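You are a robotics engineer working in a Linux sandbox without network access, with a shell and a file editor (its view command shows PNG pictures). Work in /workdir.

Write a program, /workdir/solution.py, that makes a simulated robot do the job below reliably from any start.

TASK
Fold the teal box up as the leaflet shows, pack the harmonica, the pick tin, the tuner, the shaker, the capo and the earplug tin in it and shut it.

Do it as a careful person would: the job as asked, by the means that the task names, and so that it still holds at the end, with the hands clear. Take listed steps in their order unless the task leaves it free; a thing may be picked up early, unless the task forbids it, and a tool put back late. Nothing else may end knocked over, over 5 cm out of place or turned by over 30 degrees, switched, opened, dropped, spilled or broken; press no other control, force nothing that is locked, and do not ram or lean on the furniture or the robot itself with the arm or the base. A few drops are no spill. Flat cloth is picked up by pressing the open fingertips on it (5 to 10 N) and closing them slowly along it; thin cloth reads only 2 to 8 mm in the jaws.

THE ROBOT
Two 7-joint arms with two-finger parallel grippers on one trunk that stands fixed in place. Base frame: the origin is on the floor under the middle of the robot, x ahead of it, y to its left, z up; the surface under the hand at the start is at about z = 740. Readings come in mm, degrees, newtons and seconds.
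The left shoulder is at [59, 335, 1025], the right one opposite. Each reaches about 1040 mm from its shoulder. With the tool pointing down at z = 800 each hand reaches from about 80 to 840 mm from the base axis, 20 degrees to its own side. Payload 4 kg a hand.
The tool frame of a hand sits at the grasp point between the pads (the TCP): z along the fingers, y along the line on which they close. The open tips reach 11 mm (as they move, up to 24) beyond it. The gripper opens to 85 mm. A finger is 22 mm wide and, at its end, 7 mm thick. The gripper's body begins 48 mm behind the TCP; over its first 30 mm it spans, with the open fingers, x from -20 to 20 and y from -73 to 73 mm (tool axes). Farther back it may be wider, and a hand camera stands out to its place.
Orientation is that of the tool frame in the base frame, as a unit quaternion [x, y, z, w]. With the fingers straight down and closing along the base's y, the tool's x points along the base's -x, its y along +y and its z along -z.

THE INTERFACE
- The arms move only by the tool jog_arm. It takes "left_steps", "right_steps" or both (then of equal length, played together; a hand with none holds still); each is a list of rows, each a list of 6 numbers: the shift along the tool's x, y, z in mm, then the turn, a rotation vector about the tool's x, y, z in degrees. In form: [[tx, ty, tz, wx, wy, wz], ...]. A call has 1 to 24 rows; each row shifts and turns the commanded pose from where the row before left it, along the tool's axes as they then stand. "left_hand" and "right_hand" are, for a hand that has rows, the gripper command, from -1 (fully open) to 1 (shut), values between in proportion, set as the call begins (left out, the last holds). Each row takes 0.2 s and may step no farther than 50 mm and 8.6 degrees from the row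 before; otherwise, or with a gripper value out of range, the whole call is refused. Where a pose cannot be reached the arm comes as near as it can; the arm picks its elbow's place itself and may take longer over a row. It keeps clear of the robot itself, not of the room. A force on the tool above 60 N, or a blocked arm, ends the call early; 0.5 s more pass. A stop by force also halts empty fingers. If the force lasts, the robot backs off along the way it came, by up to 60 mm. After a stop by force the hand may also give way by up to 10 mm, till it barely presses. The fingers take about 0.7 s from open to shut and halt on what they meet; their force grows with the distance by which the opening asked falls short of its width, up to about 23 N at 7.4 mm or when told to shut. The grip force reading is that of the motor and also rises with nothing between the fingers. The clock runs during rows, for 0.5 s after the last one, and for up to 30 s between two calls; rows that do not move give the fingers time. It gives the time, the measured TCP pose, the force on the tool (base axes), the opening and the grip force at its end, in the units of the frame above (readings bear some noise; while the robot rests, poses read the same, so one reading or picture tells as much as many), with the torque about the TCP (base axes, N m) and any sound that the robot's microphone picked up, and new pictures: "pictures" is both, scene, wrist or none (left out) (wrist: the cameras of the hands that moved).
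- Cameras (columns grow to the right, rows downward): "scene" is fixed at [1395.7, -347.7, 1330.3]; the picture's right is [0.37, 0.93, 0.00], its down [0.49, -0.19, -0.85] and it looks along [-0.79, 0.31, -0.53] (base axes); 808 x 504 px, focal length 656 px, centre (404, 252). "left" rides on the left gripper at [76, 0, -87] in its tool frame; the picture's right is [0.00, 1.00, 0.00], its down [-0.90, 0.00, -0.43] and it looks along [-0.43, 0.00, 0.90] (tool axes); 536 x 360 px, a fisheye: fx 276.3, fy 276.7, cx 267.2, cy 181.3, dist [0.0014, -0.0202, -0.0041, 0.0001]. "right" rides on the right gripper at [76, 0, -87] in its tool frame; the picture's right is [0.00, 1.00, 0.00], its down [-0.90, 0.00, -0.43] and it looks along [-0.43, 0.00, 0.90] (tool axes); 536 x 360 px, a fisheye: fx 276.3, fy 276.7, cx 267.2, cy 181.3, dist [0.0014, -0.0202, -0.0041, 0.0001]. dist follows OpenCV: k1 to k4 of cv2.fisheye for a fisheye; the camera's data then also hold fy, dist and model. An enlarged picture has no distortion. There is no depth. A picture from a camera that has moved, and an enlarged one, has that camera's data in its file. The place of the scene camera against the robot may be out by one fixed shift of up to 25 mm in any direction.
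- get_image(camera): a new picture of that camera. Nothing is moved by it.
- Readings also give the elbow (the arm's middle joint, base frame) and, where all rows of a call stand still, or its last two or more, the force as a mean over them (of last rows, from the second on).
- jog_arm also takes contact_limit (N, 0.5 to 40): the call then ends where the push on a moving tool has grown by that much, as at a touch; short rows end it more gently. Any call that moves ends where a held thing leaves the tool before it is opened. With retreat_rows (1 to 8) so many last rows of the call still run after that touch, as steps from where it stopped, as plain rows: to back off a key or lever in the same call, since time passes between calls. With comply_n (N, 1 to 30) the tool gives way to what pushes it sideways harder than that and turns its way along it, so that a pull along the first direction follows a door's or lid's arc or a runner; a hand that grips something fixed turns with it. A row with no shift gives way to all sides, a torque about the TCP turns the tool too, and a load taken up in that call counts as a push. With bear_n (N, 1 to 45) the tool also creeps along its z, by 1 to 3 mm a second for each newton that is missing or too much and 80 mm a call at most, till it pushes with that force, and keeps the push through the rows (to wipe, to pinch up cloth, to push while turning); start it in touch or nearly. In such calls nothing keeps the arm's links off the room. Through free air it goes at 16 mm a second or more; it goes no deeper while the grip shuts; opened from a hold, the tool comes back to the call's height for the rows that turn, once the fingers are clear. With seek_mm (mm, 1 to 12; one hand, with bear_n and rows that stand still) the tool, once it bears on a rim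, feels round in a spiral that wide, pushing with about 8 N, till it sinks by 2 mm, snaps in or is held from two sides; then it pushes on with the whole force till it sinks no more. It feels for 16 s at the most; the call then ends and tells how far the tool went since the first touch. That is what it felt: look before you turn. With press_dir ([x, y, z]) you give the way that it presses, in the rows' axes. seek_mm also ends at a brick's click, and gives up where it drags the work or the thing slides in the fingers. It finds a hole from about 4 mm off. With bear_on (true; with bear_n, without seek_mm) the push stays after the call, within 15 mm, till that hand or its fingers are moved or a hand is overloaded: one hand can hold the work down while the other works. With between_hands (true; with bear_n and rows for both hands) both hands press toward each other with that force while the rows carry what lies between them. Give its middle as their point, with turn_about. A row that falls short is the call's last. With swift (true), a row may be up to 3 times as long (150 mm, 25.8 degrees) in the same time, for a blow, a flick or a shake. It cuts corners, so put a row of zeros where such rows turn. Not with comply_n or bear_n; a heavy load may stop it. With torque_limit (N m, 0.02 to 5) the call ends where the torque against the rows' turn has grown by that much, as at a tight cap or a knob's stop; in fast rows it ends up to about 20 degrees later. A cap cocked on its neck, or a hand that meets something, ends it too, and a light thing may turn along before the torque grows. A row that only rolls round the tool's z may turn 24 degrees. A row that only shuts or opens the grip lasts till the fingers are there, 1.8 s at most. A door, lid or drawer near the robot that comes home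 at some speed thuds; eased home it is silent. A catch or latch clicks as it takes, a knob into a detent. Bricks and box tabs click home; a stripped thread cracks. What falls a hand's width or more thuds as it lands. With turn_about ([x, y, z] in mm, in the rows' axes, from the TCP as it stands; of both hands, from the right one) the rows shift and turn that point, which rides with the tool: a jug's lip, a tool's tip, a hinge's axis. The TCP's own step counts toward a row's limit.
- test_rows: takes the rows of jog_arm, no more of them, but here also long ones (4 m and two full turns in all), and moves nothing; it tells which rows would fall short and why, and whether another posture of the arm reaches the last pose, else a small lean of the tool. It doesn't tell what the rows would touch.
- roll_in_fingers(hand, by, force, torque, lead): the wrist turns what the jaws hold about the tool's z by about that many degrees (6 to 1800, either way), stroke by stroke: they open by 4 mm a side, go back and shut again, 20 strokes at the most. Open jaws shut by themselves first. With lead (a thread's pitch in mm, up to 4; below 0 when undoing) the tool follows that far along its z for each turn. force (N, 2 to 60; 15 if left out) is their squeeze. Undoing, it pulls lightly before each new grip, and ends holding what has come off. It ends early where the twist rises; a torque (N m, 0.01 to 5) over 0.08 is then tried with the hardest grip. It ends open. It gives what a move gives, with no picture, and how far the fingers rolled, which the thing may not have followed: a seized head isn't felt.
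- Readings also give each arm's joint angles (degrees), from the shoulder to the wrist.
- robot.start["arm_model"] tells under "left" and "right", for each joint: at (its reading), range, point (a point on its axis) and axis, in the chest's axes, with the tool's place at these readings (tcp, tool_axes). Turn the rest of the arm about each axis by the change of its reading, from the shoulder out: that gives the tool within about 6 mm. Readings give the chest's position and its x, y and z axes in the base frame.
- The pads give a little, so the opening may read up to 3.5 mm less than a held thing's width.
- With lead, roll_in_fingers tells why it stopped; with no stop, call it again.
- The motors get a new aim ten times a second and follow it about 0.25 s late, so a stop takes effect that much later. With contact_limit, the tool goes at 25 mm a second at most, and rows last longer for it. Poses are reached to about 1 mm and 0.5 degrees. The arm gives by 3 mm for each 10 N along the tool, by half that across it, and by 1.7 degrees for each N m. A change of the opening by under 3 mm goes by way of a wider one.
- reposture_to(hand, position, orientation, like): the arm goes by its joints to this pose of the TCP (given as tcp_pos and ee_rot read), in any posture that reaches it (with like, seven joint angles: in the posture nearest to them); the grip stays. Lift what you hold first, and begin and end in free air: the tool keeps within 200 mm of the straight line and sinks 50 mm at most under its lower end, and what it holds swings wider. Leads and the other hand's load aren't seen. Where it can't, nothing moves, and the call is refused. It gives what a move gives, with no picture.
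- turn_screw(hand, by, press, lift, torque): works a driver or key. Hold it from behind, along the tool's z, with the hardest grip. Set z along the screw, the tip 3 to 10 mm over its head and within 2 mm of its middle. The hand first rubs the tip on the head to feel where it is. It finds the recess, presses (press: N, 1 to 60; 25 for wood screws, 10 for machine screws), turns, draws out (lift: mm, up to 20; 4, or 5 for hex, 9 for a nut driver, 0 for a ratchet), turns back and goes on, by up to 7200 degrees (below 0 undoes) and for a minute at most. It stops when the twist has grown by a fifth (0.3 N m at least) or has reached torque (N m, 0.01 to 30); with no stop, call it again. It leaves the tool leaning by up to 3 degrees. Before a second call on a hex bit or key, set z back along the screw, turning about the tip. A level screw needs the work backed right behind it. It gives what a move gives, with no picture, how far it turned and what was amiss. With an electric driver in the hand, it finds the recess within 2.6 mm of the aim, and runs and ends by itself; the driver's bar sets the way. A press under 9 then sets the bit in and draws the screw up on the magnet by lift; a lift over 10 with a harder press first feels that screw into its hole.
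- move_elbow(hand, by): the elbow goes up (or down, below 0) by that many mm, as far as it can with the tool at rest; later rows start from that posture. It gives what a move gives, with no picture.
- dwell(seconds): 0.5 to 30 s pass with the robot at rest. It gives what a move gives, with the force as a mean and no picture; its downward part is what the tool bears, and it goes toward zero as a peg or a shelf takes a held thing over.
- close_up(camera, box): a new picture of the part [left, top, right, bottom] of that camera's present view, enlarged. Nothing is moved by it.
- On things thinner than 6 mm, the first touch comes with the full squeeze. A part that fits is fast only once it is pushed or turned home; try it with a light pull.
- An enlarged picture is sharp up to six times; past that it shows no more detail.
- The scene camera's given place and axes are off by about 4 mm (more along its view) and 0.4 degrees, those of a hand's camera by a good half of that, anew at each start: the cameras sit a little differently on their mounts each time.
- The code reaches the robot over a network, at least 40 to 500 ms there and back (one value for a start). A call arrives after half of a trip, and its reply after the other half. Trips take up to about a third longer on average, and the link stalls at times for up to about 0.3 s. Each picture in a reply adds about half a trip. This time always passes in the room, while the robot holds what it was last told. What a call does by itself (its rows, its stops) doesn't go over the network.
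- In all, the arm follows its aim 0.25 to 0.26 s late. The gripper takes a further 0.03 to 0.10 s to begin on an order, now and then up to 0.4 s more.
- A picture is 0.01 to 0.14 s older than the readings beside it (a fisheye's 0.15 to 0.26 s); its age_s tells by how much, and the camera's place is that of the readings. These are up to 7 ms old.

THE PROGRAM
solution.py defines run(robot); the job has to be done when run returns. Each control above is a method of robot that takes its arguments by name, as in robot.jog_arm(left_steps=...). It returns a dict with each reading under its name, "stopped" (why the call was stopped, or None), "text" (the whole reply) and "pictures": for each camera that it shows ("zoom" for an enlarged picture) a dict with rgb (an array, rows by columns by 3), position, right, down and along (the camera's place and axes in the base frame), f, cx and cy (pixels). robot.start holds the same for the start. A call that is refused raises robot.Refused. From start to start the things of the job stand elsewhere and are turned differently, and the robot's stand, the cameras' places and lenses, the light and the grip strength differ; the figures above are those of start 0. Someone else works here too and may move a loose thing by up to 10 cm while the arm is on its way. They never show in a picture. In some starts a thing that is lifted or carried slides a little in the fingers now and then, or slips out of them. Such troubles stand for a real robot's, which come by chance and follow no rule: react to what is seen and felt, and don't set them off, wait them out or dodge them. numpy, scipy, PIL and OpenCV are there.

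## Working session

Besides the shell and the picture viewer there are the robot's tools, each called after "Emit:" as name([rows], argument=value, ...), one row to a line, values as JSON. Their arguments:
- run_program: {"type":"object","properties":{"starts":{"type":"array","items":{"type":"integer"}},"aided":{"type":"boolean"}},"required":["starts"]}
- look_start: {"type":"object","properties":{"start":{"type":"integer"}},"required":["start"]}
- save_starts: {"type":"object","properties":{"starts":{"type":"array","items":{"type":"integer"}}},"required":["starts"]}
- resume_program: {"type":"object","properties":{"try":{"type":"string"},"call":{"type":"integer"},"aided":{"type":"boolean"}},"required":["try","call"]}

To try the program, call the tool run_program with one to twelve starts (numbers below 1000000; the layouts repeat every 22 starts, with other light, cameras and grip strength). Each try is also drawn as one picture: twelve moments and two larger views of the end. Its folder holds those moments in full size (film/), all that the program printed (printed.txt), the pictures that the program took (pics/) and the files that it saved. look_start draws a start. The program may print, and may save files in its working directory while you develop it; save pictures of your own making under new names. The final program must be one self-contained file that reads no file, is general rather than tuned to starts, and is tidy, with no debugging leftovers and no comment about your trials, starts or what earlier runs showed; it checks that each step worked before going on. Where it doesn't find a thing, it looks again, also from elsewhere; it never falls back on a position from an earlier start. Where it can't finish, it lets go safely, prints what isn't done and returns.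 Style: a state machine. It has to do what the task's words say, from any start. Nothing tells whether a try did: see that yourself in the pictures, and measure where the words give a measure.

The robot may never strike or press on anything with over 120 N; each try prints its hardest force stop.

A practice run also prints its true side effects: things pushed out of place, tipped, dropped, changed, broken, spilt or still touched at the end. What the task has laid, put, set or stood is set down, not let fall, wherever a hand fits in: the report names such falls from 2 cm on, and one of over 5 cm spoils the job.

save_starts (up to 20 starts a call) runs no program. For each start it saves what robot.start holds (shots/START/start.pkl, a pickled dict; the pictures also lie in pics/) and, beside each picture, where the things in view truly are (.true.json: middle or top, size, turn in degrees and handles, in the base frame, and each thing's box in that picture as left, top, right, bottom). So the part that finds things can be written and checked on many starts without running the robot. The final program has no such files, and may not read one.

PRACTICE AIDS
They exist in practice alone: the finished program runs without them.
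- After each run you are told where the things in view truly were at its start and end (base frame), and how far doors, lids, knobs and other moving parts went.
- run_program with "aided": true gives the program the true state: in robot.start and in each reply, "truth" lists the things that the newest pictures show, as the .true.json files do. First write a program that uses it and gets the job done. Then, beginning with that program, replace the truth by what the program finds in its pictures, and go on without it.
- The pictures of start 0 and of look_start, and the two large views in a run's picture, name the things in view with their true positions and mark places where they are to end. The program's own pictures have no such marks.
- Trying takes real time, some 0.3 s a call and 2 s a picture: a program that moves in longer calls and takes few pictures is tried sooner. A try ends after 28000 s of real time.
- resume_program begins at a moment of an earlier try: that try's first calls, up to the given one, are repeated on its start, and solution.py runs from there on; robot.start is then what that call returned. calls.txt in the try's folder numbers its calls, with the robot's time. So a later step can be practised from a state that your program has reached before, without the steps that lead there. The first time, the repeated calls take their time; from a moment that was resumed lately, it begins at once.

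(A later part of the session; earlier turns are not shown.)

Emit:
run_program(starts=[110,111,112,113,114,118,120,121,122,126,130,131], aided=true)

```text
start 110: the program ran to its end; ended at 978 s after 598 calls; force stops 0; side effects: none; picture: runs/042_start110/film.png
truly, at the start (base frame, mm): teal box middle [623.0, -70.0, 741.0], turned -5.0 degrees; harmonica middle [408.0, -158.0, 750.0], turned 44.0 degrees; teal box inside top [623.0, -68.0, 743.0], turned -5.0 degrees; pick tin middle [445.0, -14.0, 748.0], turned 128.0 degrees; tuner middle [352.0, -28.0, 751.0], turned -176.0 degrees; shaker middle [1011.0, 89.0, 750.0], turned 177.0 degrees; capo middle [837.0, -44.0, 749.0], turned -37.0 degrees; earplug tin middle [849.0, 80.0, 749.0], turned 67.0 degrees; leaflet middle [626.0, 379.0, 873.0], turned 1.0 degrees; teal box left front ear middle [495.0, -156.0, 741.0], turned to -0.0 degrees (shut 90.0, open 0.0); teal box left lid wing middle [531.0, 127.0, 741.0], turned to 0.0 degrees (shut 90.0, open 0.0); teal box inner wall middle [610.0, -218.0, 741.0], turned to -0.0 degrees (shut 90.0, open 0.0); teal box wall top middle [612.0, -192.0, 741.0], turned to -0.0 degrees (shut 90.0, open 0.0); teal box front wall middle [615.0, -165.0, 741.0], turned to -0.0 degrees (shut 90.0, open 0.0); teal box lid flap middle [647.0, 200.0, 741.0], turned to 0.0 degrees (shut 90.0, open 0.0); teal box left side middle [504.0, -59.0, 741.0], turned to 0.0 degrees (shut 90.0, open 0.0)
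truly, at the end (base frame, mm): teal box middle [533.0, -34.0, 741.0], turned -2.0 degrees; teal box wall top middle [530.0, -102.0, 789.0], turned to 90.1 degrees (shut 90.0, open 0.0); teal box front wall middle [530.0, -106.0, 765.0], turned to 89.4 degrees (shut 90.0, open 0.0); teal box lid flap middle [531.0, -94.0, 770.0], turned to 87.2 degrees (shut 90.0, open 0.0); teal box inner wall middle [531.0, -99.0, 765.0], turned to 89.0 degrees (shut 90.0, open 0.0); teal box back wall middle [535.0, 39.0, 765.0], turned to 87.3 degrees (shut 90.0, open 0.0); teal box right front ear middle [598.0, -104.0, 765.0], turned to 89.6 degrees (shut 90.0, open 0.0); teal box right back ear middle [605.0, 32.0, 765.0], turned to 89.4 degrees (shut 90.0, open 0.0); teal box lid middle [533.0, -27.0, 789.0], turned to 92.3 degrees (shut 90.0, open 0.0); teal box right lid wing middle [623.0, -33.0, 771.0], turned to 95.2 degrees (shut 90.0, open 0.0); teal box right side middle [629.0, -37.0, 765.0], turned to 89.3 degrees (shut 90.0, open 0.0); teal box left side middle [436.0, -31.0, 765.0], turned to 89.3 degrees (shut 90.0, open 0.0); leaflet middle [629.0, 395.0, 873.0], turned -2.0 degrees
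truly, parts that move: teal box left front ear turns from 90 (shut) to 0 (open) degrees: -0 at the start, -21.4 to 158.2 on the way, 89.6 at the end; teal box left lid wing turns from 90 (shut) to 0 (open) degrees: 0 at the start, 0 to 162.2 on the way, 91.7 at the end; teal box inner wall turns from 90 (shut) to 0 (open) degrees: -0 at the start, -0 to 108.5 on the way, 89 at the end; teal box wall top turns from 90 (shut) to 0 (open) degrees: -0 at the start, -0 to 96.4 on the way, 90.1 at the end; teal box front wall turns from 90 (shut) to 0 (open) degrees: -0 at the start, -0.1 to 90.5 on the way, 89.4 at the end; teal box lid flap turns from 90 (shut) to 0 (open) degrees: 0 at the start, 0 to 99.4 on the way, 87.2 at the end; teal box left side turns from 90 (shut) to 0 (open) degrees: 0 at the start, 0 to 143.8 on the way, 89.3 at the end; teal box lid turns from 90 (shut) to 0 (open) degrees: -0 at the start, -0.4 to 92.3 on the way, 92.3 at the end
Trying to shut the lid: something lies where the fingers have to go.
END done

start 111: the program ran to its end; ended at 854 s after 562 calls; force stops 0; side effects: none; picture: runs/042_start111/film.png
truly, at the start (base frame, mm): teal box middle [617.0, -77.0, 741.0], turned 16.0 degrees; harmonica middle [399.0, -117.0, 750.0], turned -92.0 degrees; teal box inside top [616.0, -76.0, 743.0], turned 16.0 degrees; pick tin middle [334.0, 37.0, 748.0], turned -93.0 degrees; tuner middle [303.0, -76.0, 751.0], turned 130.0 degrees; shaker middle [836.0, 160.0, 750.0], turned -3.0 degrees; capo middle [866.0, -57.0, 749.0], turned 6.0 degrees; earplug tin middle [1002.0, -76.0, 749.0], turned -109.0 degrees; teal box left lid wing middle [459.0, 73.0, 741.0], turned to 0.0 degrees (shut 90.0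, open 0.0); teal box lid flap middle [542.0, 183.0, 741.0], turned to 0.0 degrees (shut 90.0, open 0.0); teal box left front ear middle [528.0, -204.0, 741.0], turned to -0.0 degrees (shut 90.0, open 0.0); teal box lid middle [566.0, 101.0, 741.0], turned to -0.0 degrees (shut 90.0, open 0.0); teal box left side middle [501.0, -110.0, 741.0], turned to 0.0 degrees (shut 90.0, open 0.0); teal box left back ear middle [475.0, -19.0, 741.0], turned to 0.0 degrees (shut 90.0, open 0.0); leaflet middle [621.0, 375.0, 873.0], turned -1.0 degrees; teal box inner wall middle [657.0, -220.0, 741.0], turned to -0.0 degrees (shut 90.0, open 0.0)
truly, at the end (base frame, mm): teal box middle [546.0, -48.0, 741.0], turned 1.0 degrees; pick tin middle [605.0, -70.0, 751.0], turned -90.0 degrees; teal box wall top middle [547.0, -117.0, 789.0], turned to 89.8 degrees (shut 90.0, open 0.0); teal box front wall middle [547.0, -120.0, 765.0], turned to 89.4 degrees (shut 90.0, open 0.0); teal box lid flap middle [546.0, -108.0, 769.0], turned to 86.8 degrees (shut 90.0, open 0.0); teal box inner wall middle [547.0, -113.0, 765.0], turned to 89.3 degrees (shut 90.0, open 0.0); teal box back wall middle [545.0, 25.0, 765.0], turned to 87.3 degrees (shut 90.0, open 0.0); teal box right front ear middle [614.0, -116.0, 765.0], turned to 89.6 degrees (shut 90.0, open 0.0); teal box lid middle [546.0, -41.0, 788.0], turned to 92.8 degrees (shut 90.0, open 0.0); teal box right lid wing middle [637.0, -43.0, 771.0], turned to 93.3 degrees (shut 90.0, open 0.0); teal box right side middle [643.0, -47.0, 765.0], turned to 89.3 degrees (shut 90.0, open 0.0); teal box left side middle [449.0, -49.0, 765.0], turned to 89.3 degrees (shut 90.0, open 0.0); leaflet middle [623.0, 383.0, 873.0], turned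 -3.0 degrees
truly, parts that move: teal box left lid wing turns from 90 (shut) to 0 (open) degrees: 0 at the start, 0 to 160.1 on the way, 91.2 at the end; teal box lid flap turns from 90 (shut) to 0 (open) degrees: 0 at the start, 0 to 105.5 on the way, 86.8 at the end; teal box left front ear turns from 90 (shut) to 0 (open) degrees: -0 at the start, -21.5 to 155.9 on the way, 89.6 at the end; teal box lid turns from 90 (shut) to 0 (open) degrees: -0 at the start, -0.6 to 92.8 on the way, 92.8 at the end; teal box left side turns from 90 (shut) to 0 (open) degrees: 0 at the start, 0 to 143.8 on the way, 89.3 at the end; teal box left back ear turns from 90 (shut) to 0 (open) degrees: 0 at the start, -21.5 to 156.3 on the way, 89.4 at the end; teal box inner wall turns from 90 (shut) to 0 (open) degrees: -0 at the start, -0.2 to 108.9 on the way, 89.3 at the end; teal box back wall turns from 90 (shut) to 0 (open) degrees: -0 at the start, -0.2 to 90.5 on the way, 87.3 at the end
END done

start 112: the program ran to its end; ended at 985 s after 621 calls; force stops 0; side effects: none; picture: runs/042_start112/film.png
truly, at the start (base frame, mm): teal box middle [647.0, -48.0, 741.0], turned 13.0 degrees; harmonica middle [370.0, -72.0, 750.0], turned 153.0 degrees; teal box inside top [646.0, -46.0, 743.0], turned 13.0 degrees; pick tin middle [390.0, 33.0, 748.0], turned -89.0 degrees; tuner middle [268.0, -107.0, 751.0], turned 82.0 degrees; shaker middle [958.0, 99.0, 750.0], turned 122.0 degrees; capo middle [852.0, 22.0, 749.0], turned -86.0 degrees; earplug tin middle [877.0, -103.0, 749.0], turned 148.0 degrees; teal box lid flap middle [584.0, 216.0, 741.0], turned to 0.0 degrees (shut 90.0, open 0.0); teal box left lid wing middle [496.0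, 110.0, 741.0], turned to 0.0 degrees (shut 90.0, open 0.0); teal box lid middle [604.0, 133.0, 741.0], turned to -0.0 degrees (shut 90.0, open 0.0); leaflet middle [667.0, 391.0, 873.0], turned -2.0 degrees; teal box left back ear middle [508.0, 17.0, 741.0], turned to 0.0 degrees (shut 90.0, open 0.0); teal box back wall middle [624.0, 45.0, 741.0], turned to -0.0 degrees (shut 90.0, open 0.0); teal box left front ear middle [552.0, -170.0, 741.0], turned to -0.0 degrees (shut 90.0, open 0.0); teal box right lid wing middle [710.0, 161.0, 741.0], turned to 0.0 degrees (shut 90.0, open 0.0)
truly, at the end (base frame, mm): teal box middle [542.0, -36.0, 741.0], turned 9.0 degrees; teal box wall top middle [553.0, -104.0, 789.0], turned to 87.7 degrees (shut 90.0, open 0.0); teal box front wall middle [554.0, -107.0, 765.0], turned to 89.4 degrees (shut 90.0, open 0.0); teal box inner wall middle [552.0, -100.0, 766.0], turned to 91.4 degrees (shut 90.0, open 0.0); teal box lid flap middle [552.0, -96.0, 768.0], turned to 86.6 degrees (shut 90.0, open 0.0); teal box back wall middle [530.0, 36.0, 765.0], turned to 87.3 degrees (shut 90.0, open 0.0); teal box right back ear middle [600.0, 43.0, 765.0], turned to 89.4 degrees (shut 90.0, open 0.0); teal box lid middle [541.0, -29.0, 788.0], turned to 93.0 degrees (shut 90.0, open 0.0); teal box left lid wing middle [452.0, -47.0, 770.0], turned to 94.5 degrees (shut 90.0, open 0.0); teal box right lid wing middle [630.0, -17.0, 770.0], turned to 95.5 degrees (shut 90.0, open 0.0); teal box left side middle [446.0, -52.0, 765.0], turned to 89.2 degrees (shut 90.0, open 0.0); teal box right side middle [637.0, -20.0, 765.0], turned to 89.2 degrees (shut 90.0, open 0.0); leaflet middle [667.0, 391.0, 873.0], turned -2.0 degrees
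truly, parts that move: teal box lid flap turns from 90 (shut) to 0 (open) degrees: 0 at the start, 0 to 107.6 on the way, 86.6 at the end; teal box left lid wing turns from 90 (shut) to 0 (open) degrees: 0 at the start, 0 to 168.3 on the way, 94.5 at the end; teal box lid turns from 90 (shut) to 0 (open) degrees: -0 at the start, -0.6 to 93 on the way, 93 at the end; teal box left back ear turns from 90 (shut) to 0 (open) degrees: 0 at the start, -21.6 to 155.9 on the way, 89.4 at the end; teal box back wall turns from 90 (shut) to 0 (open) degrees: -0 at the start, -0.2 to 90.5 on the way, 87.3 at the end; teal box left front ear turns from 90 (shut) to 0 (open) degrees: -0 at the start, -21.6 to 154.1 on the way, 89.6 at the end; teal box right lid wing turns from 90 (shut) to 0 (open) degrees: 0 at the start, 0 to 172 on the way, 95.5 at the end; teal box right back ear turns from 90 (shut) to 0 (open) degrees: 0 at the start, -20.2 to 156.7 on the way, 89.4 at the end
Trying to roll the front wall over the ears: the rolled front wall is 40 mm thick.
END done

start 113: the program ran to its end; ended at 1085 s after 625 calls; force stops 0; side effects: none; picture: runs/042_start113/film.png
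truly, at the start (base frame, mm): teal box middle [594.0, -55.0, 741.0], turned -14.0 degrees; harmonica middle [343.0, -80.0, 750.0], turned 135.0 degrees; teal box inside top [595.0, -53.0, 743.0], turned -14.0 degrees; pick tin middle [391.0, 25.0, 748.0], turned -138.0 degrees; tuner middle [378.0, 120.0, 751.0], turned 79.0 degrees; shaker middle [864.0, 106.0, 750.0], turned 10.0 degrees; capo middle [838.0, 27.0, 749.0], turned -81.0 degrees; earplug tin middle [806.0, -180.0, 749.0], turned -169.0 degrees; leaflet middle [576.0, 389.0, 873.0], turned -1.0 degrees; teal box left lid wing middle [532.0, 154.0, 741.0], turned to 0.0 degrees (shut 90.0, open 0.0); teal box inner wall middle [559.0, -199.0, 741.0], turned to -0.0 degrees (shut 90.0, open 0.0); teal box wall top middle [566.0, -174.0, 741.0], turned to -0.0 degrees (shut 90.0, open 0.0); teal box left front ear middle [455.0, -121.0, 741.0], turned to -0.0 degrees (shut 90.0, open 0.0); teal box front wall middle [572.0, -147.0, 741.0], turned to -0.0 degrees (shut 90.0, open 0.0); teal box left back ear middle [500.0, 65.0, 741.0], turned to 0.0 degrees (shut 90.0, open 0.0); teal box lid flap middle [658.0, 208.0, 741.0], turned to 0.0 degrees (shut 90.0, open 0.0)
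truly, at the end (base frame, mm): teal box middle [530.0, -14.0, 741.0], turned -4.0 degrees; harmonica middle [460.0, -10.0, 753.0], turned -90.0 degrees; teal box inside top [531.0, -13.0, 743.0], turned -4.0 degrees; pick tin middle [587.0, -39.0, 751.0], turned 86.0 degrees; tuner middle [549.0, 5.0, 754.0], turned 86.0 degrees; shaker middle [509.0, 5.0, 753.0], turned -93.0 degrees; capo middle [519.0, -50.0, 752.0], turned -6.0 degrees; earplug tin middle [592.0, 11.0, 752.0], turned -98.0 degrees; leaflet middle [577.0, 403.0, 873.0], turned 0.0 degrees; teal box wall top middle [526.0, -83.0, 789.0], turned to 89.7 degrees (shut 90.0, open 0.0); teal box lid flap middle [547.0, 249.0, 756.0], turned to 49.4 degrees (shut 90.0, open 0.0); teal box front wall middle [526.0, -86.0, 765.0], turned to 89.4 degrees (shut 90.0, open 0.0); teal box inner wall middle [526.0, -79.0, 765.0], turned to 89.4 degrees (shut 90.0, open 0.0); teal box right front ear middle [594.0, -87.0, 765.0], turned to 89.6 degrees (shut 90.0, open 0.0); teal box left lid wing middle [451.0, 179.0, 759.0], turned to 91.6 degrees (shut 90.0, open 0.0); teal box right lid wing middle [632.0, 168.0, 759.0], turned to 96.3 degrees (shut 90.0, open 0.0)
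truly, parts that move: teal box left lid wing turns from 90 (shut) to 0 (open) degrees: 0 at the start, 0 to 159.9 on the way, 91.6 at the end; teal box inner wall turns from 90 (shut) to 0 (open) degrees: -0 at the start, -0.8 to 108.8 on the way, 89.4 at the end; teal box wall top turns from 90 (shut) to 0 (open) degrees: -0 at the start, -0.3 to 96.4 on the way, 89.7 at the end; teal box left front ear turns from 90 (shut) to 0 (open) degrees: -0 at the start, -20.6 to 155.3 on the way, 89.6 at the end; teal box front wall turns from 90 (shut) to 0 (open) degrees: -0 at the start, -0.1 to 90.5 on the way, 89.4 at the end; teal box left back ear turns from 90 (shut) to 0 (open) degrees: 0 at the start, -20.5 to 155.3 on the way, 89.1 at the end; teal box lid flap turns from 90 (shut) to 0 (open) degrees: 0 at the start, 0 to 94.7 on the way, 49.4 at the end; teal box lid turns from 90 (shut) to 0 (open) degrees: -0 at the start, -0.7 to 0.2 on the way, 0 at the end
Trying to shut the lid: something lies where the fingers have to go.
Trying to shut the lid: something lies where the fingers have to go.
Trying to shut the lid: the left hand stopped in row 6 (left hand): the arm was blocked (upper arm on something outside); the commanded pose is now the measured one.
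Trying to shut the lid: the left hand stopped in row 5 (left hand): the arm was blocked (upper arm on something outside); the commanded pose is now the measured one.
Trying to shut the lid: the left hand stopped in row 5 (left hand): the arm was blocked (upper arm on something outside); the commanded pose is now the measured one.
END shut

start 114: the program ran to its end; ended at 826 s after 540 calls; force stops 0; side effects: none; picture: runs/042_start114/film.png
truly, at the start (base frame, mm): teal box middle [624.0, -16.0, 741.0], turned 9.0 degrees; harmonica middle [390.0, -45.0, 750.0], turned 124.0 degrees; teal box inside top [624.0, -15.0, 743.0], turned 9.0 degrees; pick tin middle [298.0, 71.0, 748.0], turned 47.0 degrees; tuner middle [393.0, 64.0, 751.0], turned -60.0 degrees; shaker middle [828.0, -151.0, 750.0], turned 106.0 degrees; capo middle [948.0, -166.0, 749.0], turned -74.0 degrees; earplug tin middle [880.0, -59.0, 749.0], turned 30.0 degrees; teal box left lid wing middle [486.0, 152.0, 741.0], turned to 0.0 degrees (shut 90.0, open 0.0); teal box left front ear middle [521.0, -131.0, 741.0], turned to -0.0 degrees (shut 90.0, open 0.0); teal box inner wall middle [647.0, -163.0, 741.0], turned to 0.0 degrees (shut 90.0, open 0.0); teal box left back ear middle [491.0, 58.0, 741.0], turned to 0.0 degrees (shut 90.0, open 0.0); teal box wall top middle [643.0, -137.0, 741.0], turned to -0.0 degrees (shut 90.0, open 0.0); teal box front wall middle [639.0, -110.0, 741.0], turned to -0.0 degrees (shut 90.0, open 0.0); teal box lid middle [595.0, 167.0, 741.0], turned to -0.0 degrees (shut 90.0, open 0.0); teal box back wall middle [609.0, 78.0, 741.0], turned to -0.0 degrees (shut 90.0, open 0.0)
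truly, at the end (base frame, mm): teal box middle [530.0, -45.0, 741.0], turned -1.0 degrees; pick tin middle [589.0, -67.0, 751.0], turned 89.0 degrees; teal box wall top middle [528.0, -113.0, 789.0], turned to 89.1 degrees (shut 90.0, open 0.0); teal box front wall middle [528.0, -116.0, 765.0], turned to 89.4 degrees (shut 90.0, open 0.0); teal box lid flap middle [529.0, -105.0, 769.0], turned to 86.8 degrees (shut 90.0, open 0.0); teal box inner wall middle [529.0, -109.0, 766.0], turned to 90.1 degrees (shut 90.0, open 0.0); teal box back wall middle [532.0, 28.0, 765.0], turned to 87.3 degrees (shut 90.0, open 0.0); teal box right front ear middle [596.0, -115.0, 765.0], turned to 89.6 degrees (shut 90.0, open 0.0); teal box lid middle [530.0, -37.0, 788.0], turned to 92.8 degrees (shut 90.0, open 0.0); teal box right lid wing middle [621.0, -43.0, 771.0], turned to 94.5 degrees (shut 90.0, open 0.0); teal box right side middle [627.0, -47.0, 765.0], turned to 89.2 degrees (shut 90.0, open 0.0); teal box left side middle [433.0, -42.0, 765.0], turned to 89.2 degrees (shut 90.0, open 0.0); leaflet middle [668.0, 390.0, 873.0], turned -2.0 degrees
truly, parts that move: teal box left lid wing turns from 90 (shut) to 0 (open) degrees: 0 at the start, 0 to 160.4 on the way, 90.4 at the end; teal box left front ear turns from 90 (shut) to 0 (open) degrees: -0 at the start, -12.8 to 156.3 on the way, 89.6 at the end; teal box inner wall turns from 90 (shut) to 0 (open) degrees: 0 at the start, -0.1 to 109.3 on the way, 90.1 at the end; teal box left back ear turns from 90 (shut) to 0 (open) degrees: 0 at the start, -12.8 to 155.5 on the way, 89.4 at the end; teal box wall top turns from 90 (shut) to 0 (open) degrees: -0 at the start, -0 to 90 on the way, 89.1 at the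 end; teal box front wall turns from 90 (shut) to 0 (open) degrees: -0 at the start, -0.1 to 90.5 on the way, 89.4 at the end; teal box lid turns from 90 (shut) to 0 (open) degrees: -0 at the start, -0.7 to 92.8 on the way, 92.8 at the end; teal box back wall turns from 90 (shut) to 0 (open) degrees: -0 at the start, -0.2 to 90.5 on the way, 87.3 at the end
END done

start 118: the program ran to its end; ended at 1007 s after 646 calls; force stops 0; side effects: none; picture: runs/042_start118/film.png
truly, at the start (base frame, mm): teal box middle [574.0, -91.0, 741.0], turned -18.0 degrees; harmonica middle [367.0, -168.0, 750.0], turned -131.0 degrees; teal box inside top [575.0, -89.0, 743.0], turned -18.0 degrees; pick tin middle [331.0, 21.0, 748.0], turned 178.0 degrees; tuner middle [339.0, -59.0, 751.0], turned -21.0 degrees; shaker middle [904.0, -4.0, 750.0], turned -134.0 degrees; capo middle [854.0, -122.0, 749.0], turned 100.0 degrees; earplug tin middle [878.0, 97.0, 749.0], turned 167.0 degrees; teal box inner wall middle [529.0, -232.0, 741.0], turned to -0.0 degrees (shut 90.0, open 0.0); teal box wall top middle [537.0, -207.0, 741.0], turned to -0.0 degrees (shut 90.0, open 0.0); teal box front wall middle [545.0, -182.0, 741.0], turned to -0.0 degrees (shut 90.0, open 0.0); teal box left front ear middle [430.0, -147.0, 741.0], turned to -0.0 degrees (shut 90.0, open 0.0); teal box right front ear middle [659.0, -220.0, 741.0], turned to -0.0 degrees (shut 90.0, open 0.0); teal box left side middle [459.0, -54.0, 741.0], turned to 0.0 degrees (shut 90.0, open 0.0); teal box left lid wing middle [526.0, 122.0, 741.0], turned to 0.0 degrees (shut 90.0, open 0.0); teal box right side middle [689.0, -127.0, 741.0], turned to 0.0 degrees (shut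 90.0, open 0.0)
truly, at the end (base frame, mm): teal box middle [546.0, -27.0, 741.0], turned -4.0 degrees; harmonica middle [479.0, -22.0, 753.0], turned 87.0 degrees; teal box inside top [546.0, -25.0, 743.0], turned -4.0 degrees; pick tin middle [603.0, -53.0, 751.0], turned 87.0 degrees; tuner middle [565.0, -6.0, 754.0], turned -94.0 degrees; shaker middle [526.0, -10.0, 753.0], turned -94.0 degrees; capo middle [537.0, -60.0, 752.0], turned -5.0 degrees; earplug tin middle [609.0, -1.0, 752.0], turned 90.0 degrees; leaflet middle [582.0, 392.0, 873.0], turned -3.0 degrees; teal box wall top middle [542.0, -95.0, 789.0], turned to 89.3 degrees (shut 90.0, open 0.0); teal box lid flap middle [563.0, 237.0, 756.0], turned to 49.1 degrees (shut 90.0, open 0.0); teal box front wall middle [541.0, -98.0, 765.0], turned to 89.4 degrees (shut 90.0, open 0.0); teal box inner wall middle [542.0, -91.0, 766.0], turned to 89.9 degrees (shut 90.0, open 0.0); teal box right front ear middle [609.0, -99.0, 765.0], turned to 89.6 degrees (shut 90.0, open 0.0); teal box left front ear middle [474.0, -91.0, 765.0], turned to 89.6 degrees (shut 90.0, open 0.0); teal box right lid wing middle [649.0, 155.0, 759.0], turned to 93.7 degrees (shut 90.0, open 0.0)
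truly, parts that move: teal box inner wall turns from 90 (shut) to 0 (open) degrees: -0 at the start, -0.5 to 108.8 on the way, 89.9 at the end; teal box wall top turns from 90 (shut) to 0 (open) degrees: -0 at the start, -0 to 90.5 on the way, 89.3 at the end; teal box front wall turns from 90 (shut) to 0 (open) degrees: -0 at the start, -0.1 to 90.5 on the way, 89.4 at the end; teal box left front ear turns from 90 (shut) to 0 (open) degrees: -0 at the start, -10.8 to 153.8 on the way, 89.6 at the end; teal box right front ear turns from 90 (shut) to 0 (open) degrees: -0 at the start, -19.5 to 156.2 on the way, 89.6 at the end; teal box left side turns from 90 (shut) to 0 (open) degrees: 0 at the start, 0 to 139.7 on the way, 89.2 at the end; teal box left lid wing turns from 90 (shut) to 0 (open) degrees: 0 at the start, 0 to 160.5 on the way, 91.8 at the end; teal box right side turns from 90 (shut) to 0 (open) degrees: 0 at the start, 0 to 143.2 on the way, 89.2 at the end
Trying to shut the lid: something lies where the fingers have to go.
Trying to shut the lid: something lies where the fingers have to go.
Trying to shut the lid: the left hand stopped in row 5 (left hand): the arm was blocked (upper arm on something outside); the commanded pose is now the measured one.
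Trying to shut the lid: the left hand stopped in row 5 (left hand): the arm was blocked (upper arm on something outside); the commanded pose is now the measured one.
Trying to shut the lid: the left hand stopped in row 4 (left hand): the arm was blocked (upper arm on something outside); the commanded pose is now the measured one.
END shut

start 120: the program ran to its end; ended at 1076 s after 644 calls; force stops 0; side effects: none; picture: runs/042_start120/film.png
truly, at the start (base frame, mm): teal box middle [634.0, -27.0, 741.0], turned -1.0 degrees; harmonica middle [404.0, 104.0, 750.0], turned -72.0 degrees; teal box inside top [634.0, -25.0, 743.0], turned -1.0 degrees; pick tin middle [376.0, -171.0, 748.0], turned 158.0 degrees; tuner middle [420.0, -96.0, 751.0], turned -96.0 degrees; shaker middle [838.0, -102.0, 750.0], turned 127.0 degrees; capo middle [933.0, 16.0, 749.0], turned -45.0 degrees; earplug tin middle [774.0, -201.0, 749.0], turned -9.0 degrees; teal box left front ear middle [512.0, -122.0, 741.0], turned to -0.0 degrees (shut 90.0, open 0.0); teal box left lid wing middle [527.0, 163.0, 741.0], turned to 0.0 degrees (shut 90.0, open 0.0); teal box inner wall middle [631.0, -176.0, 741.0], turned to 0.0 degrees (shut 90.0, open 0.0); teal box wall top middle [632.0, -149.0, 741.0], turned to -0.0 degrees (shut 90.0, open 0.0); teal box left back ear middle [515.0, 70.0, 741.0], turned to 0.0 degrees (shut 90.0, open 0.0); teal box front wall middle [632.0, -122.0, 741.0], turned to -0.0 degrees (shut 90.0, open 0.0); teal box lid middle [637.0, 158.0, 741.0], turned to -0.0 degrees (shut 90.0, open 0.0); leaflet middle [650.0, 387.0, 873.0], turned -1.0 degrees
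truly, at the end (base frame, mm): teal box middle [536.0, -8.0, 741.0], turned 0.0 degrees; harmonica middle [465.0, -7.0, 753.0], turned -86.0 degrees; teal box inside top [536.0, -6.0, 743.0], turned 0.0 degrees; pick tin middle [594.0, -33.0, 751.0], turned -89.0 degrees; tuner middle [550.0, 12.0, 754.0], turned -90.0 degrees; shaker middle [513.0, 15.0, 753.0], turned -89.0 degrees; capo middle [529.0, -44.0, 752.0], turned -2.0 degrees; earplug tin middle [596.0, 23.0, 752.0], turned 67.0 degrees; teal box wall top middle [536.0, -76.0, 789.0], turned to 87.9 degrees (shut 90.0, open 0.0); teal box front wall middle [537.0, -79.0, 765.0], turned to 89.4 degrees (shut 90.0, open 0.0); teal box inner wall middle [536.0, -72.0, 766.0], turned to 91.2 degrees (shut 90.0, open 0.0); teal box right front ear middle [604.0, -75.0, 765.0], turned to 89.6 degrees (shut 90.0, open 0.0); teal box left front ear middle [469.0, -77.0, 765.0], turned to 89.6 degrees (shut 90.0, open 0.0); leaflet middle [651.0, 397.0, 873.0], turned -2.0 degrees; teal box lid flap middle [534.0, 263.0, 742.0], turned to 0.3 degrees (shut 90.0, open 0.0); teal box right lid wing middle [625.0, 181.0, 759.0], turned to 96.6 degrees (shut 90.0, open 0.0)
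truly, parts that move: teal box left front ear turns from 90 (shut) to 0 (open) degrees: -0 at the start, -11.6 to 154 on the way, 89.6 at the end; teal box left lid wing turns from 90 (shut) to 0 (open) degrees: 0 at the start, 0 to 160.1 on the way, 91.7 at the end; teal box inner wall turns from 90 (shut) to 0 (open) degrees: 0 at the start, -0.7 to 109.2 on the way, 91.2 at the end; teal box wall top turns from 90 (shut) to 0 (open) degrees: -0 at the start, -0.1 to 93.7 on the way, 87.9 at the end; teal box left back ear turns from 90 (shut) to 0 (open) degrees: 0 at the start, -11.5 to 154.8 on the way, 88.6 at the end; teal box front wall turns from 90 (shut) to 0 (open) degrees: -0 at the start, -0.2 to 90.5 on the way, 89.4 at the end; teal box lid turns from 90 (shut) to 0 (open) degrees: -0 at the start, -0.6 to 0.2 on the way, -0 at the end; teal box lid flap turns from 90 (shut) to 0 (open) degrees: 0 at the start, 0 to 0.3 on the way, 0.3 at the end
Trying to fold the lid's wings and flap: the left hand stopped in row 16 (left hand): the arm was blocked (upper arm on something outside); the commanded pose is now the measured one.
Trying to shut the lid: something lies where the fingers have to go.
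Trying to shut the lid: something lies where the fingers have to go.
Trying to shut the lid: the left hand stopped in row 5 (left hand): the arm was blocked (upper arm on something outside); the commanded pose is now the measured one.
Trying to shut the lid: the left hand stopped in row 5 (left hand): the arm was blocked (upper arm on something outside); the commanded pose is now the measured one.
Trying to shut the lid: the left hand stopped in row 4 (left hand): the arm was blocked (upper arm on something outside); the commanded pose is now the measured one.
END shut

start 121: the program ran to its end; ended at 1055 s after 563 calls; force stops 0; side effects: none; picture: runs/042_start121/film.png
truly, at the start (base frame, mm): teal box middle [632.0, 52.0, 741.0], turned 3.0 degrees; harmonica middle [325.0, 12.0, 750.0], turned -35.0 degrees; teal box inside top [632.0, 54.0, 743.0], turned 3.0 degrees; pick tin middle [320.0, 129.0, 748.0], turned 162.0 degrees; tuner middle [428.0, 175.0, 751.0], turned -66.0 degrees; shaker middle [989.0, 7.0, 750.0], turned -178.0 degrees; capo middle [815.0, 147.0, 749.0], turned -59.0 degrees; earplug tin middle [905.0, -47.0, 749.0], turned -176.0 degrees; teal box left lid wing middle [512.0, 234.0, 741.0], turned to 0.0 degrees (shut 90.0, open 0.0); teal box left back ear middle [507.0, 140.0, 741.0], turned to 0.0 degrees (shut 90.0, open 0.0); teal box lid middle [621.0, 237.0, 741.0], turned to -0.0 degrees (shut 90.0, open 0.0); teal box lid flap middle [617.0, 322.0, 741.0], turned to 0.0 degrees (shut 90.0, open 0.0); leaflet middle [592.0, 480.0, 873.0], turned 5.0 degrees; teal box back wall middle [626.0, 147.0, 741.0], turned to -0.0 degrees (shut 90.0, open 0.0); teal box left side middle [512.0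, 45.0, 741.0], turned to 0.0 degrees (shut 90.0, open 0.0); teal box left front ear middle [517.0, -52.0, 741.0], turned to -0.0 degrees (shut 90.0, open 0.0)
truly, at the end (base frame, mm): teal box middle [506.0, 28.0, 741.0], turned -11.0 degrees; teal box wall top middle [493.0, -40.0, 788.0], turned to 91.0 degrees (shut 90.0, open 0.0); teal box front wall middle [492.0, -43.0, 765.0], turned to 89.4 degrees (shut 90.0, open 0.0); teal box inner wall middle [493.0, -36.0, 765.0], turned to 88.2 degrees (shut 90.0, open 0.0); teal box lid flap middle [494.0, -31.0, 767.0], turned to 85.9 degrees (shut 90.0, open 0.0); teal box back wall middle [519.0, 99.0, 765.0], turned to 87.4 degrees (shut 90.0, open 0.0); teal box right front ear middle [559.0, -52.0, 765.0], turned to 89.6 degrees (shut 90.0, open 0.0); teal box lid middle [507.0, 35.0, 787.0], turned to 93.7 degrees (shut 90.0, open 0.0); teal box right lid wing middle [595.0, 15.0, 770.0], turned to 94.8 degrees (shut 90.0, open 0.0); teal box left side middle [411.0, 46.0, 765.0], turned to 89.5 degrees (shut 90.0, open 0.0); teal box right side middle [601.0, 9.0, 765.0], turned to 89.4 degrees (shut 90.0, open 0.0); leaflet middle [592.0, 480.0, 873.0], turned 5.0 degrees
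truly, parts that move: teal box left lid wing turns from 90 (shut) to 0 (open) degrees: 0 at the start, 0 to 161.1 on the way, 91 at the end; teal box left back ear turns from 90 (shut) to 0 (open) degrees: 0 at the start, -19.2 to 156.1 on the way, 89.4 at the end; teal box lid turns from 90 (shut) to 0 (open) degrees: -0 at the start, -0.6 to 93.7 on the way, 93.7 at the end; teal box lid flap turns from 90 (shut) to 0 (open) degrees: 0 at the start, 0 to 103.7 on the way, 85.9 at the end; teal box back wall turns from 90 (shut) to 0 (open) degrees: -0 at the start, -0.2 to 90.5 on the way, 87.4 at the end; teal box left side turns from 90 (shut) to 0 (open) degrees: 0 at the start, 0 to 143 on the way, 89.5 at the end; teal box left front ear turns from 90 (shut) to 0 (open) degrees: -0 at the start, -19.2 to 98.9 on the way, 89.6 at the end; teal box right lid wing turns from 90 (shut) to 0 (open) degrees: 0 at the start, 0 to 171.1 on the way, 94.8 at the end
END done

start 122: the program ran to its end; ended at 1148 s after 738 calls; force stops 0; side effects: none; picture: runs/042_start122/film.png
truly, at the start (base frame, mm): teal box middle [637.0, 42.0, 741.0], turned -15.0 degrees; harmonica middle [390.0, 99.0, 750.0], turned -14.0 degrees; teal box inside top [638.0, 43.0, 743.0], turned -15.0 degrees; pick tin middle [342.0, 205.0, 748.0], turned -10.0 degrees; tuner middle [362.0, 2.0, 751.0], turned -19.0 degrees; shaker middle [961.0, -7.0, 750.0], turned 65.0 degrees; capo middle [909.0, 290.0, 749.0], turned -81.0 degrees; earplug tin middle [852.0, 55.0, 749.0], turned 93.0 degrees; leaflet middle [627.0, 495.0, 873.0], turned 0.0 degrees; teal box left lid wing middle [581.0, 252.0, 741.0], turned to 0.0 degrees (shut 90.0, open 0.0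); teal box lid flap middle [709.0, 303.0, 741.0], turned to 0.0 degrees (shut 90.0, open 0.0); teal box lid middle [686.0, 220.0, 741.0], turned to -0.0 degrees (shut 90.0, open 0.0); teal box left back ear middle [547.0, 165.0, 741.0], turned to 0.0 degrees (shut 90.0, open 0.0); teal box back wall middle [662.0, 133.0, 741.0], turned to -0.0 degrees (shut 90.0, open 0.0); teal box left front ear middle [496.0, -21.0, 741.0], turned to -0.0 degrees (shut 90.0, open 0.0); teal box right lid wing middle [793.0, 194.0, 741.0], turned to 0.0 degrees (shut 90.0, open 0.0)
truly, at the end (base frame, mm): teal box middle [503.0, -40.0, 741.0], turned -7.0 degrees; harmonica middle [423.0, -26.0, 753.0], turned -97.0 degrees; teal box inside top [503.0, -38.0, 743.0], turned -7.0 degrees; pick tin middle [558.0, -64.0, 751.0], turned 84.0 degrees; tuner middle [524.0, -21.0, 754.0], turned 83.0 degrees; shaker middle [484.0, -10.0, 753.0], turned 83.0 degrees; capo middle [493.0, -74.0, 752.0], turned -10.0 degrees; earplug tin middle [567.0, -13.0, 752.0], turned 11.0 degrees; teal box lid flap middle [512.0, 33.0, 916.0], turned to 65.3 degrees (shut 90.0, open 0.0); teal box wall top middle [495.0, -108.0, 789.0], turned to 89.4 degrees (shut 90.0, open 0.0); teal box front wall middle [494.0, -111.0, 765.0], turned to 89.4 degrees (shut 90.0, open 0.0); teal box inner wall middle [495.0, -104.0, 765.0], turned to 89.8 degrees (shut 90.0, open 0.0); teal box lid middle [514.0, 56.0, 843.0], turned to 45.4 degrees (shut 90.0, open 0.0); teal box left lid wing middle [420.0, 50.0, 845.0], turned to 87.4 degrees (shut 90.0, open 0.0); teal box right lid wing middle [603.0, 28.0, 845.0], turned to 93.3 degrees (shut 90.0, open 0.0); teal box left side middle [407.0, -29.0,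 765.0], turned to 89.1 degrees (shut 90.0, open 0.0)
truly, parts that move: teal box left lid wing turns from 90 (shut) to 0 (open) degrees: 0 at the start, 0 to 159.8 on the way, 87.4 at the end; teal box lid flap turns from 90 (shut) to 0 (open) degrees: 0 at the start, 0 to 114.3 on the way, 65.3 at the end; teal box lid turns from 90 (shut) to 0 (open) degrees: -0 at the start, -0.7 to 79.8 on the way, 45.4 at the end; teal box left back ear turns from 90 (shut) to 0 (open) degrees: 0 at the start, -8.4 to 158 on the way, 88.5 at the end; teal box back wall turns from 90 (shut) to 0 (open) degrees: -0 at the start, -0.2 to 90.6 on the way, 49.2 at the end; teal box left front ear turns from 90 (shut) to 0 (open) degrees: -0 at the start, -8.4 to 154.7 on the way, 89.6 at the end; teal box right lid wing turns from 90 (shut) to 0 (open) degrees: 0 at the start, 0 to 170.1 on the way, 93.3 at the end; teal box left side turns from 90 (shut) to 0 (open) degrees: 0 at the start, 0 to 138.5 on the way, 89.1 at the end
Trying to shut the lid: the lid does not stay shut.
Trying to shut the lid: the lid does not stay shut.
Trying to shut the lid: the lid does not stay shut.
Trying to shut the lid: the right hand does not bear on the box.
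Trying to shut the lid: the right hand does not bear on the box.
END shut

start 126: the program ran to its end; ended at 1160 s after 730 calls; force stops 0; side effects: none; picture: runs/042_start126/film.png
truly, at the start (base frame, mm): teal box middle [643.0, -226.0, 741.0], turned -10.0 degrees; harmonica middle [444.0, -102.0, 750.0], turned -113.0 degrees; teal box inside top [643.0, -224.0, 743.0], turned -10.0 degrees; pick tin middle [488.0, 27.0, 748.0], turned -172.0 degrees; tuner middle [372.0, 3.0, 751.0], turned -56.0 degrees; shaker middle [839.0, -528.0, 750.0], turned -47.0 degrees; capo middle [929.0, -343.0, 749.0], turned 60.0 degrees; earplug tin middle [883.0, -156.0, 749.0], turned 106.0 degrees; teal box left lid wing middle [567.0, -22.0, 741.0], turned to 0.0 degrees (shut 90.0, open 0.0); teal box left front ear middle [508.0, -302.0, 741.0], turned to -0.0 degrees (shut 90.0, open 0.0); teal box left back ear middle [541.0, -112.0, 741.0], turned to 0.0 degrees (shut 90.0, open 0.0); teal box inner wall middle [618.0, -372.0, 741.0], turned to 0.0 degrees (shut 90.0, open 0.0); teal box wall top middle [622.0, -346.0, 741.0], turned to -0.0 degrees (shut 90.0, open 0.0); teal box lid flap middle [689.0, 41.0, 741.0], turned to 0.0 degrees (shut 90.0, open 0.0); teal box front wall middle [627.0, -320.0, 741.0], turned to -0.0 degrees (shut 90.0, open 0.0); teal box lid middle [675.0, -43.0, 741.0], turned to -0.0 degrees (shut 90.0, open 0.0)
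truly, at the end (base frame, mm): teal box middle [528.0, -75.0, 741.0], turned -2.0 degrees; harmonica middle [458.0, -73.0, 753.0], turned -89.0 degrees; teal box inside top [528.0, -74.0, 743.0], turned -2.0 degrees; pick tin middle [585.0, -101.0, 751.0], turned 88.0 degrees; tuner middle [546.0, -57.0, 754.0], turned -92.0 degrees; shaker middle [506.0, -59.0, 753.0], turned 88.0 degrees; capo middle [520.0, -111.0, 752.0], turned -4.0 degrees; earplug tin middle [588.0, -47.0, 752.0], turned 180.0 degrees; teal box wall top middle [526.0, -144.0, 789.0], turned to 90.0 degrees (shut 90.0, open 0.0); teal box front wall middle [526.0, -147.0, 765.0], turned to 89.4 degrees (shut 90.0, open 0.0); teal box inner wall middle [526.0, -140.0, 765.0], turned to 89.1 degrees (shut 90.0, open 0.0); teal box right front ear middle [593.0, -146.0, 765.0], turned to 89.6 degrees (shut 90.0, open 0.0); teal box right side middle [625.0, -79.0, 765.0], turned to 89.2 degrees (shut 90.0, open 0.0); teal box left side middle [431.0, -72.0, 765.0], turned to 89.2 degrees (shut 90.0, open 0.0); teal box right back ear middle [601.0, -8.0, 765.0], turned to 87.1 degrees (shut 90.0, open 0.0); teal box left back ear middle [460.0, -5.0, 765.0], turned to 89.7 degrees (shut 90.0, open 0.0)
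truly, parts that move: teal box left lid wing turns from 90 (shut) to 0 (open) degrees: 0 at the start, 0 to 160.7 on the way, 91.8 at the end; teal box left front ear turns from 90 (shut) to 0 (open) degrees: -0 at the start, -21.9 to 154.7 on the way, 89.6 at the end; teal box left back ear turns from 90 (shut) to 0 (open) degrees: 0 at the start, -21.9 to 157.1 on the way, 89.7 at the end; teal box inner wall turns from 90 (shut) to 0 (open) degrees: 0 at the start, 0 to 108.1 on the way, 89.1 at the end; teal box wall top turns from 90 (shut) to 0 (open) degrees: -0 at the start, -0 to 96.2 on the way, 90 at the end; teal box lid flap turns from 90 (shut) to 0 (open) degrees: 0 at the start, 0 to 0.4 on the way, 0.3 at the end; teal box front wall turns from 90 (shut) to 0 (open) degrees: -0 at the start, -0.2 to 89.9 on the way, 89.4 at the end; teal box lid turns from 90 (shut) to 0 (open) degrees: -0 at the start, -0.5 to 0.2 on the way, -0 at the end
Trying to fold the lid's wings and flap: something lies where the fingers have to go.
Trying to fold the lid's wings and flap: something lies where the fingers have to go.
Trying to fold the lid's wings and flap: something lies where the fingers have to go.
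Trying to shut the lid: the lid springs back to 0 degrees.
Trying to shut the lid: the lid springs back to 0 degrees.
Trying to shut the lid: the lid springs back to 0 degrees.

start 130: the program ran to its end; ended at 920 s after 570 calls; force stops 0; side effects: none; picture: runs/042_start130/film.png
truly, at the start (base frame, mm): teal box middle [638.0, -26.0, 741.0], turned 7.0 degrees; harmonica middle [354.0, -148.0, 750.0], turned -60.0 degrees; teal box inside top [638.0, -24.0, 743.0], turned 7.0 degrees; pick tin middle [416.0, -6.0, 748.0], turned -67.0 degrees; tuner middle [293.0, -18.0, 751.0], turned -180.0 degrees; shaker middle [922.0, -41.0, 750.0], turned -173.0 degrees; capo middle [898.0, 99.0, 749.0], turned 112.0 degrees; earplug tin middle [985.0, 68.0, 749.0], turned -12.0 degrees; teal box left lid wing middle [508.0, 149.0, 741.0], turned to 0.0 degrees (shut 90.0, open 0.0); teal box lid middle [617.0, 158.0, 741.0], turned to -0.0 degrees (shut 90.0, open 0.0); teal box lid flap middle [608.0, 243.0, 741.0], turned to 0.0 degrees (shut 90.0, open 0.0); teal box left back ear middle [508.0, 55.0, 741.0], turned to 0.0 degrees (shut 90.0, open 0.0); teal box left front ear middle [530.0, -136.0, 741.0], turned to -0.0 degrees (shut 90.0, open 0.0); leaflet middle [630.0, 386.0, 873.0], turned 0.0 degrees; teal box inner wall middle [655.0, -173.0, 741.0], turned to 0.0 degrees (shut 90.0, open 0.0); teal box back wall middle [627.0, 69.0, 741.0], turned to -0.0 degrees (shut 90.0, open 0.0)
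truly, at the end (base frame, mm): teal box middle [537.0, -38.0, 741.0], turned 1.0 degrees; harmonica middle [470.0, -38.0, 753.0], turned -88.0 degrees; teal box wall top middle [538.0, -107.0, 789.0], turned to 89.9 degrees (shut 90.0, open 0.0); teal box front wall middle [538.0, -110.0, 765.0], turned to 89.4 degrees (shut 90.0, open 0.0); teal box lid flap middle [538.0, -99.0, 769.0], turned to 86.7 degrees (shut 90.0, open 0.0); teal box inner wall middle [538.0, -103.0, 765.0], turned to 89.2 degrees (shut 90.0, open 0.0); teal box back wall middle [536.0, 34.0, 765.0], turned to 87.3 degrees (shut 90.0, open 0.0); teal box right back ear middle [606.0, 31.0, 765.0], turned to 89.4 degrees (shut 90.0, open 0.0); teal box lid middle [537.0, -31.0, 788.0], turned to 92.9 degrees (shut 90.0, open 0.0); teal box right lid wing middle [627.0, -33.0, 771.0], turned to 95.7 degrees (shut 90.0, open 0.0); teal box left lid wing middle [445.0, -36.0, 770.0], turned to 91.0 degrees (shut 90.0, open 0.0); teal box right side middle [634.0, -37.0, 765.0], turned to 89.3 degrees (shut 90.0, open 0.0); teal box left side middle [440.0, -40.0, 765.0], turned to 89.3 degrees (shut 90.0, open 0.0); leaflet middle [632.0, 395.0, 873.0], turned -2.0 degrees
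truly, parts that move: teal box left lid wing turns from 90 (shut) to 0 (open) degrees: 0 at the start, 0 to 159.8 on the way, 91 at the end; teal box lid turns from 90 (shut) to 0 (open) degrees: -0 at the start, -0.6 to 92.9 on the way, 92.9 at the end; teal box lid flap turns from 90 (shut) to 0 (open) degrees: 0 at the start, 0 to 111.7 on the way, 86.7 at the end; teal box left back ear turns from 90 (shut) to 0 (open) degrees: 0 at the start, -21.7 to 153 on the way, 89.4 at the end; teal box left front ear turns from 90 (shut) to 0 (open) degrees: -0 at the start, -21.8 to 154.2 on the way, 89.6 at the end; teal box inner wall turns from 90 (shut) to 0 (open) degrees: 0 at the start, 0 to 109.2 on the way, 89.2 at the end; teal box back wall turns from 90 (shut) to 0 (open) degrees: -0 at the start, -0.2 to 90.5 on the way, 87.3 at the end; teal box right lid wing turns from 90 (shut) to 0 (open) degrees: 0 at the start, 0 to 172 on the way, 95.7 at the end
END done

start 131: the program ran to its end; ended at 846 s after 561 calls; force stops 0; side effects: none; picture: runs/042_start131/film.png
truly, at the start (base frame, mm): teal box middle [596.0, -74.0, 741.0], turned -2.0 degrees; harmonica middle [404.0, -174.0, 750.0], turned -13.0 degrees; teal box inside top [597.0, -72.0, 743.0], turned -2.0 degrees; pick tin middle [406.0, -12.0, 748.0], turned 119.0 degrees; tuner middle [304.0, -135.0, 751.0], turned -66.0 degrees; shaker middle [856.0, -95.0, 750.0], turned -12.0 degrees; capo middle [809.0, 38.0, 749.0], turned 106.0 degrees; earplug tin middle [892.0, 62.0, 749.0], turned 32.0 degrees; teal box inner wall middle [590.0, -223.0, 741.0], turned to -0.0 degrees (shut 90.0, open 0.0); teal box wall top middle [592.0, -196.0, 741.0], turned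 to -0.0 degrees (shut 90.0, open 0.0); teal box left lid wing middle [494.0, 118.0, 741.0], turned to 0.0 degrees (shut 90.0, open 0.0); teal box left front ear middle [473.0, -167.0, 741.0], turned to -0.0 degrees (shut 90.0, open 0.0); teal box front wall middle [593.0, -169.0, 741.0], turned to -0.0 degrees (shut 90.0, open 0.0); teal box lid flap middle [607.0, 196.0, 741.0], turned to 0.0 degrees (shut 90.0, open 0.0); teal box lid middle [604.0, 111.0, 741.0], turned to -0.0 degrees (shut 90.0, open 0.0); leaflet middle [570.0, 391.0, 873.0], turned -2.0 degrees
truly, at the end (base frame, mm): teal box middle [550.0, -66.0, 741.0], turned -3.0 degrees; teal box wall top middle [546.0, -135.0, 789.0], turned to 89.5 degrees (shut 90.0, open 0.0); teal box front wall middle [546.0, -138.0, 765.0], turned to 89.4 degrees (shut 90.0, open 0.0); teal box inner wall middle [546.0, -131.0, 765.0], turned to 89.6 degrees (shut 90.0, open 0.0); teal box back wall middle [555.0, 6.0, 765.0], turned to 87.4 degrees (shut 90.0, open 0.0); teal box lid flap middle [547.0, -126.0, 766.0], turned to 85.5 degrees (shut 90.0, open 0.0); teal box right front ear middle [614.0, -139.0, 765.0], turned to 89.6 degrees (shut 90.0, open 0.0); teal box right back ear middle [625.0, -2.0, 765.0], turned to 89.4 degrees (shut 90.0, open 0.0); teal box lid middle [551.0, -59.0, 787.0], turned to 94.2 degrees (shut 90.0, open 0.0); teal box right lid wing middle [641.0, -67.0, 769.0], turned to 94.9 degrees (shut 90.0, open 0.0); teal box left side middle [454.0, -60.0, 765.0], turned to 89.5 degrees (shut 90.0, open 0.0); teal box right side middle [647.0, -72.0, 765.0], turned to 89.5 degrees (shut 90.0, open 0.0); leaflet middle [570.0, 391.0, 873.0], turned -2.0 degrees
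truly, parts that move: teal box inner wall turns from 90 (shut) to 0 (open) degrees: -0 at the start, -0 to 109.8 on the way, 89.6 at the end; teal box wall top turns from 90 (shut) to 0 (open) degrees: -0 at the start, -0 to 91.1 on the way, 89.5 at the end; teal box left lid wing turns from 90 (shut) to 0 (open) degrees: 0 at the start, 0 to 160.3 on the way, 90 at the end; teal box left front ear turns from 90 (shut) to 0 (open) degrees: -0 at the start, -20.2 to 152.6 on the way, 89.6 at the end; teal box front wall turns from 90 (shut) to 0 (open) degrees: -0 at the start, -0.1 to 90.5 on the way, 89.4 at the end; teal box lid flap turns from 90 (shut) to 0 (open) degrees: 0 at the start, 0 to 106.1 on the way, 85.5 at the end; teal box lid turns from 90 (shut) to 0 (open) degrees: -0 at the start, -0.6 to 94.2 on the way, 94.2 at the end; teal box left back ear turns from 90 (shut) to 0 (open) degrees: 0 at the start, -20.2 to 155.5 on the way, 89.4 at the end
END done
```

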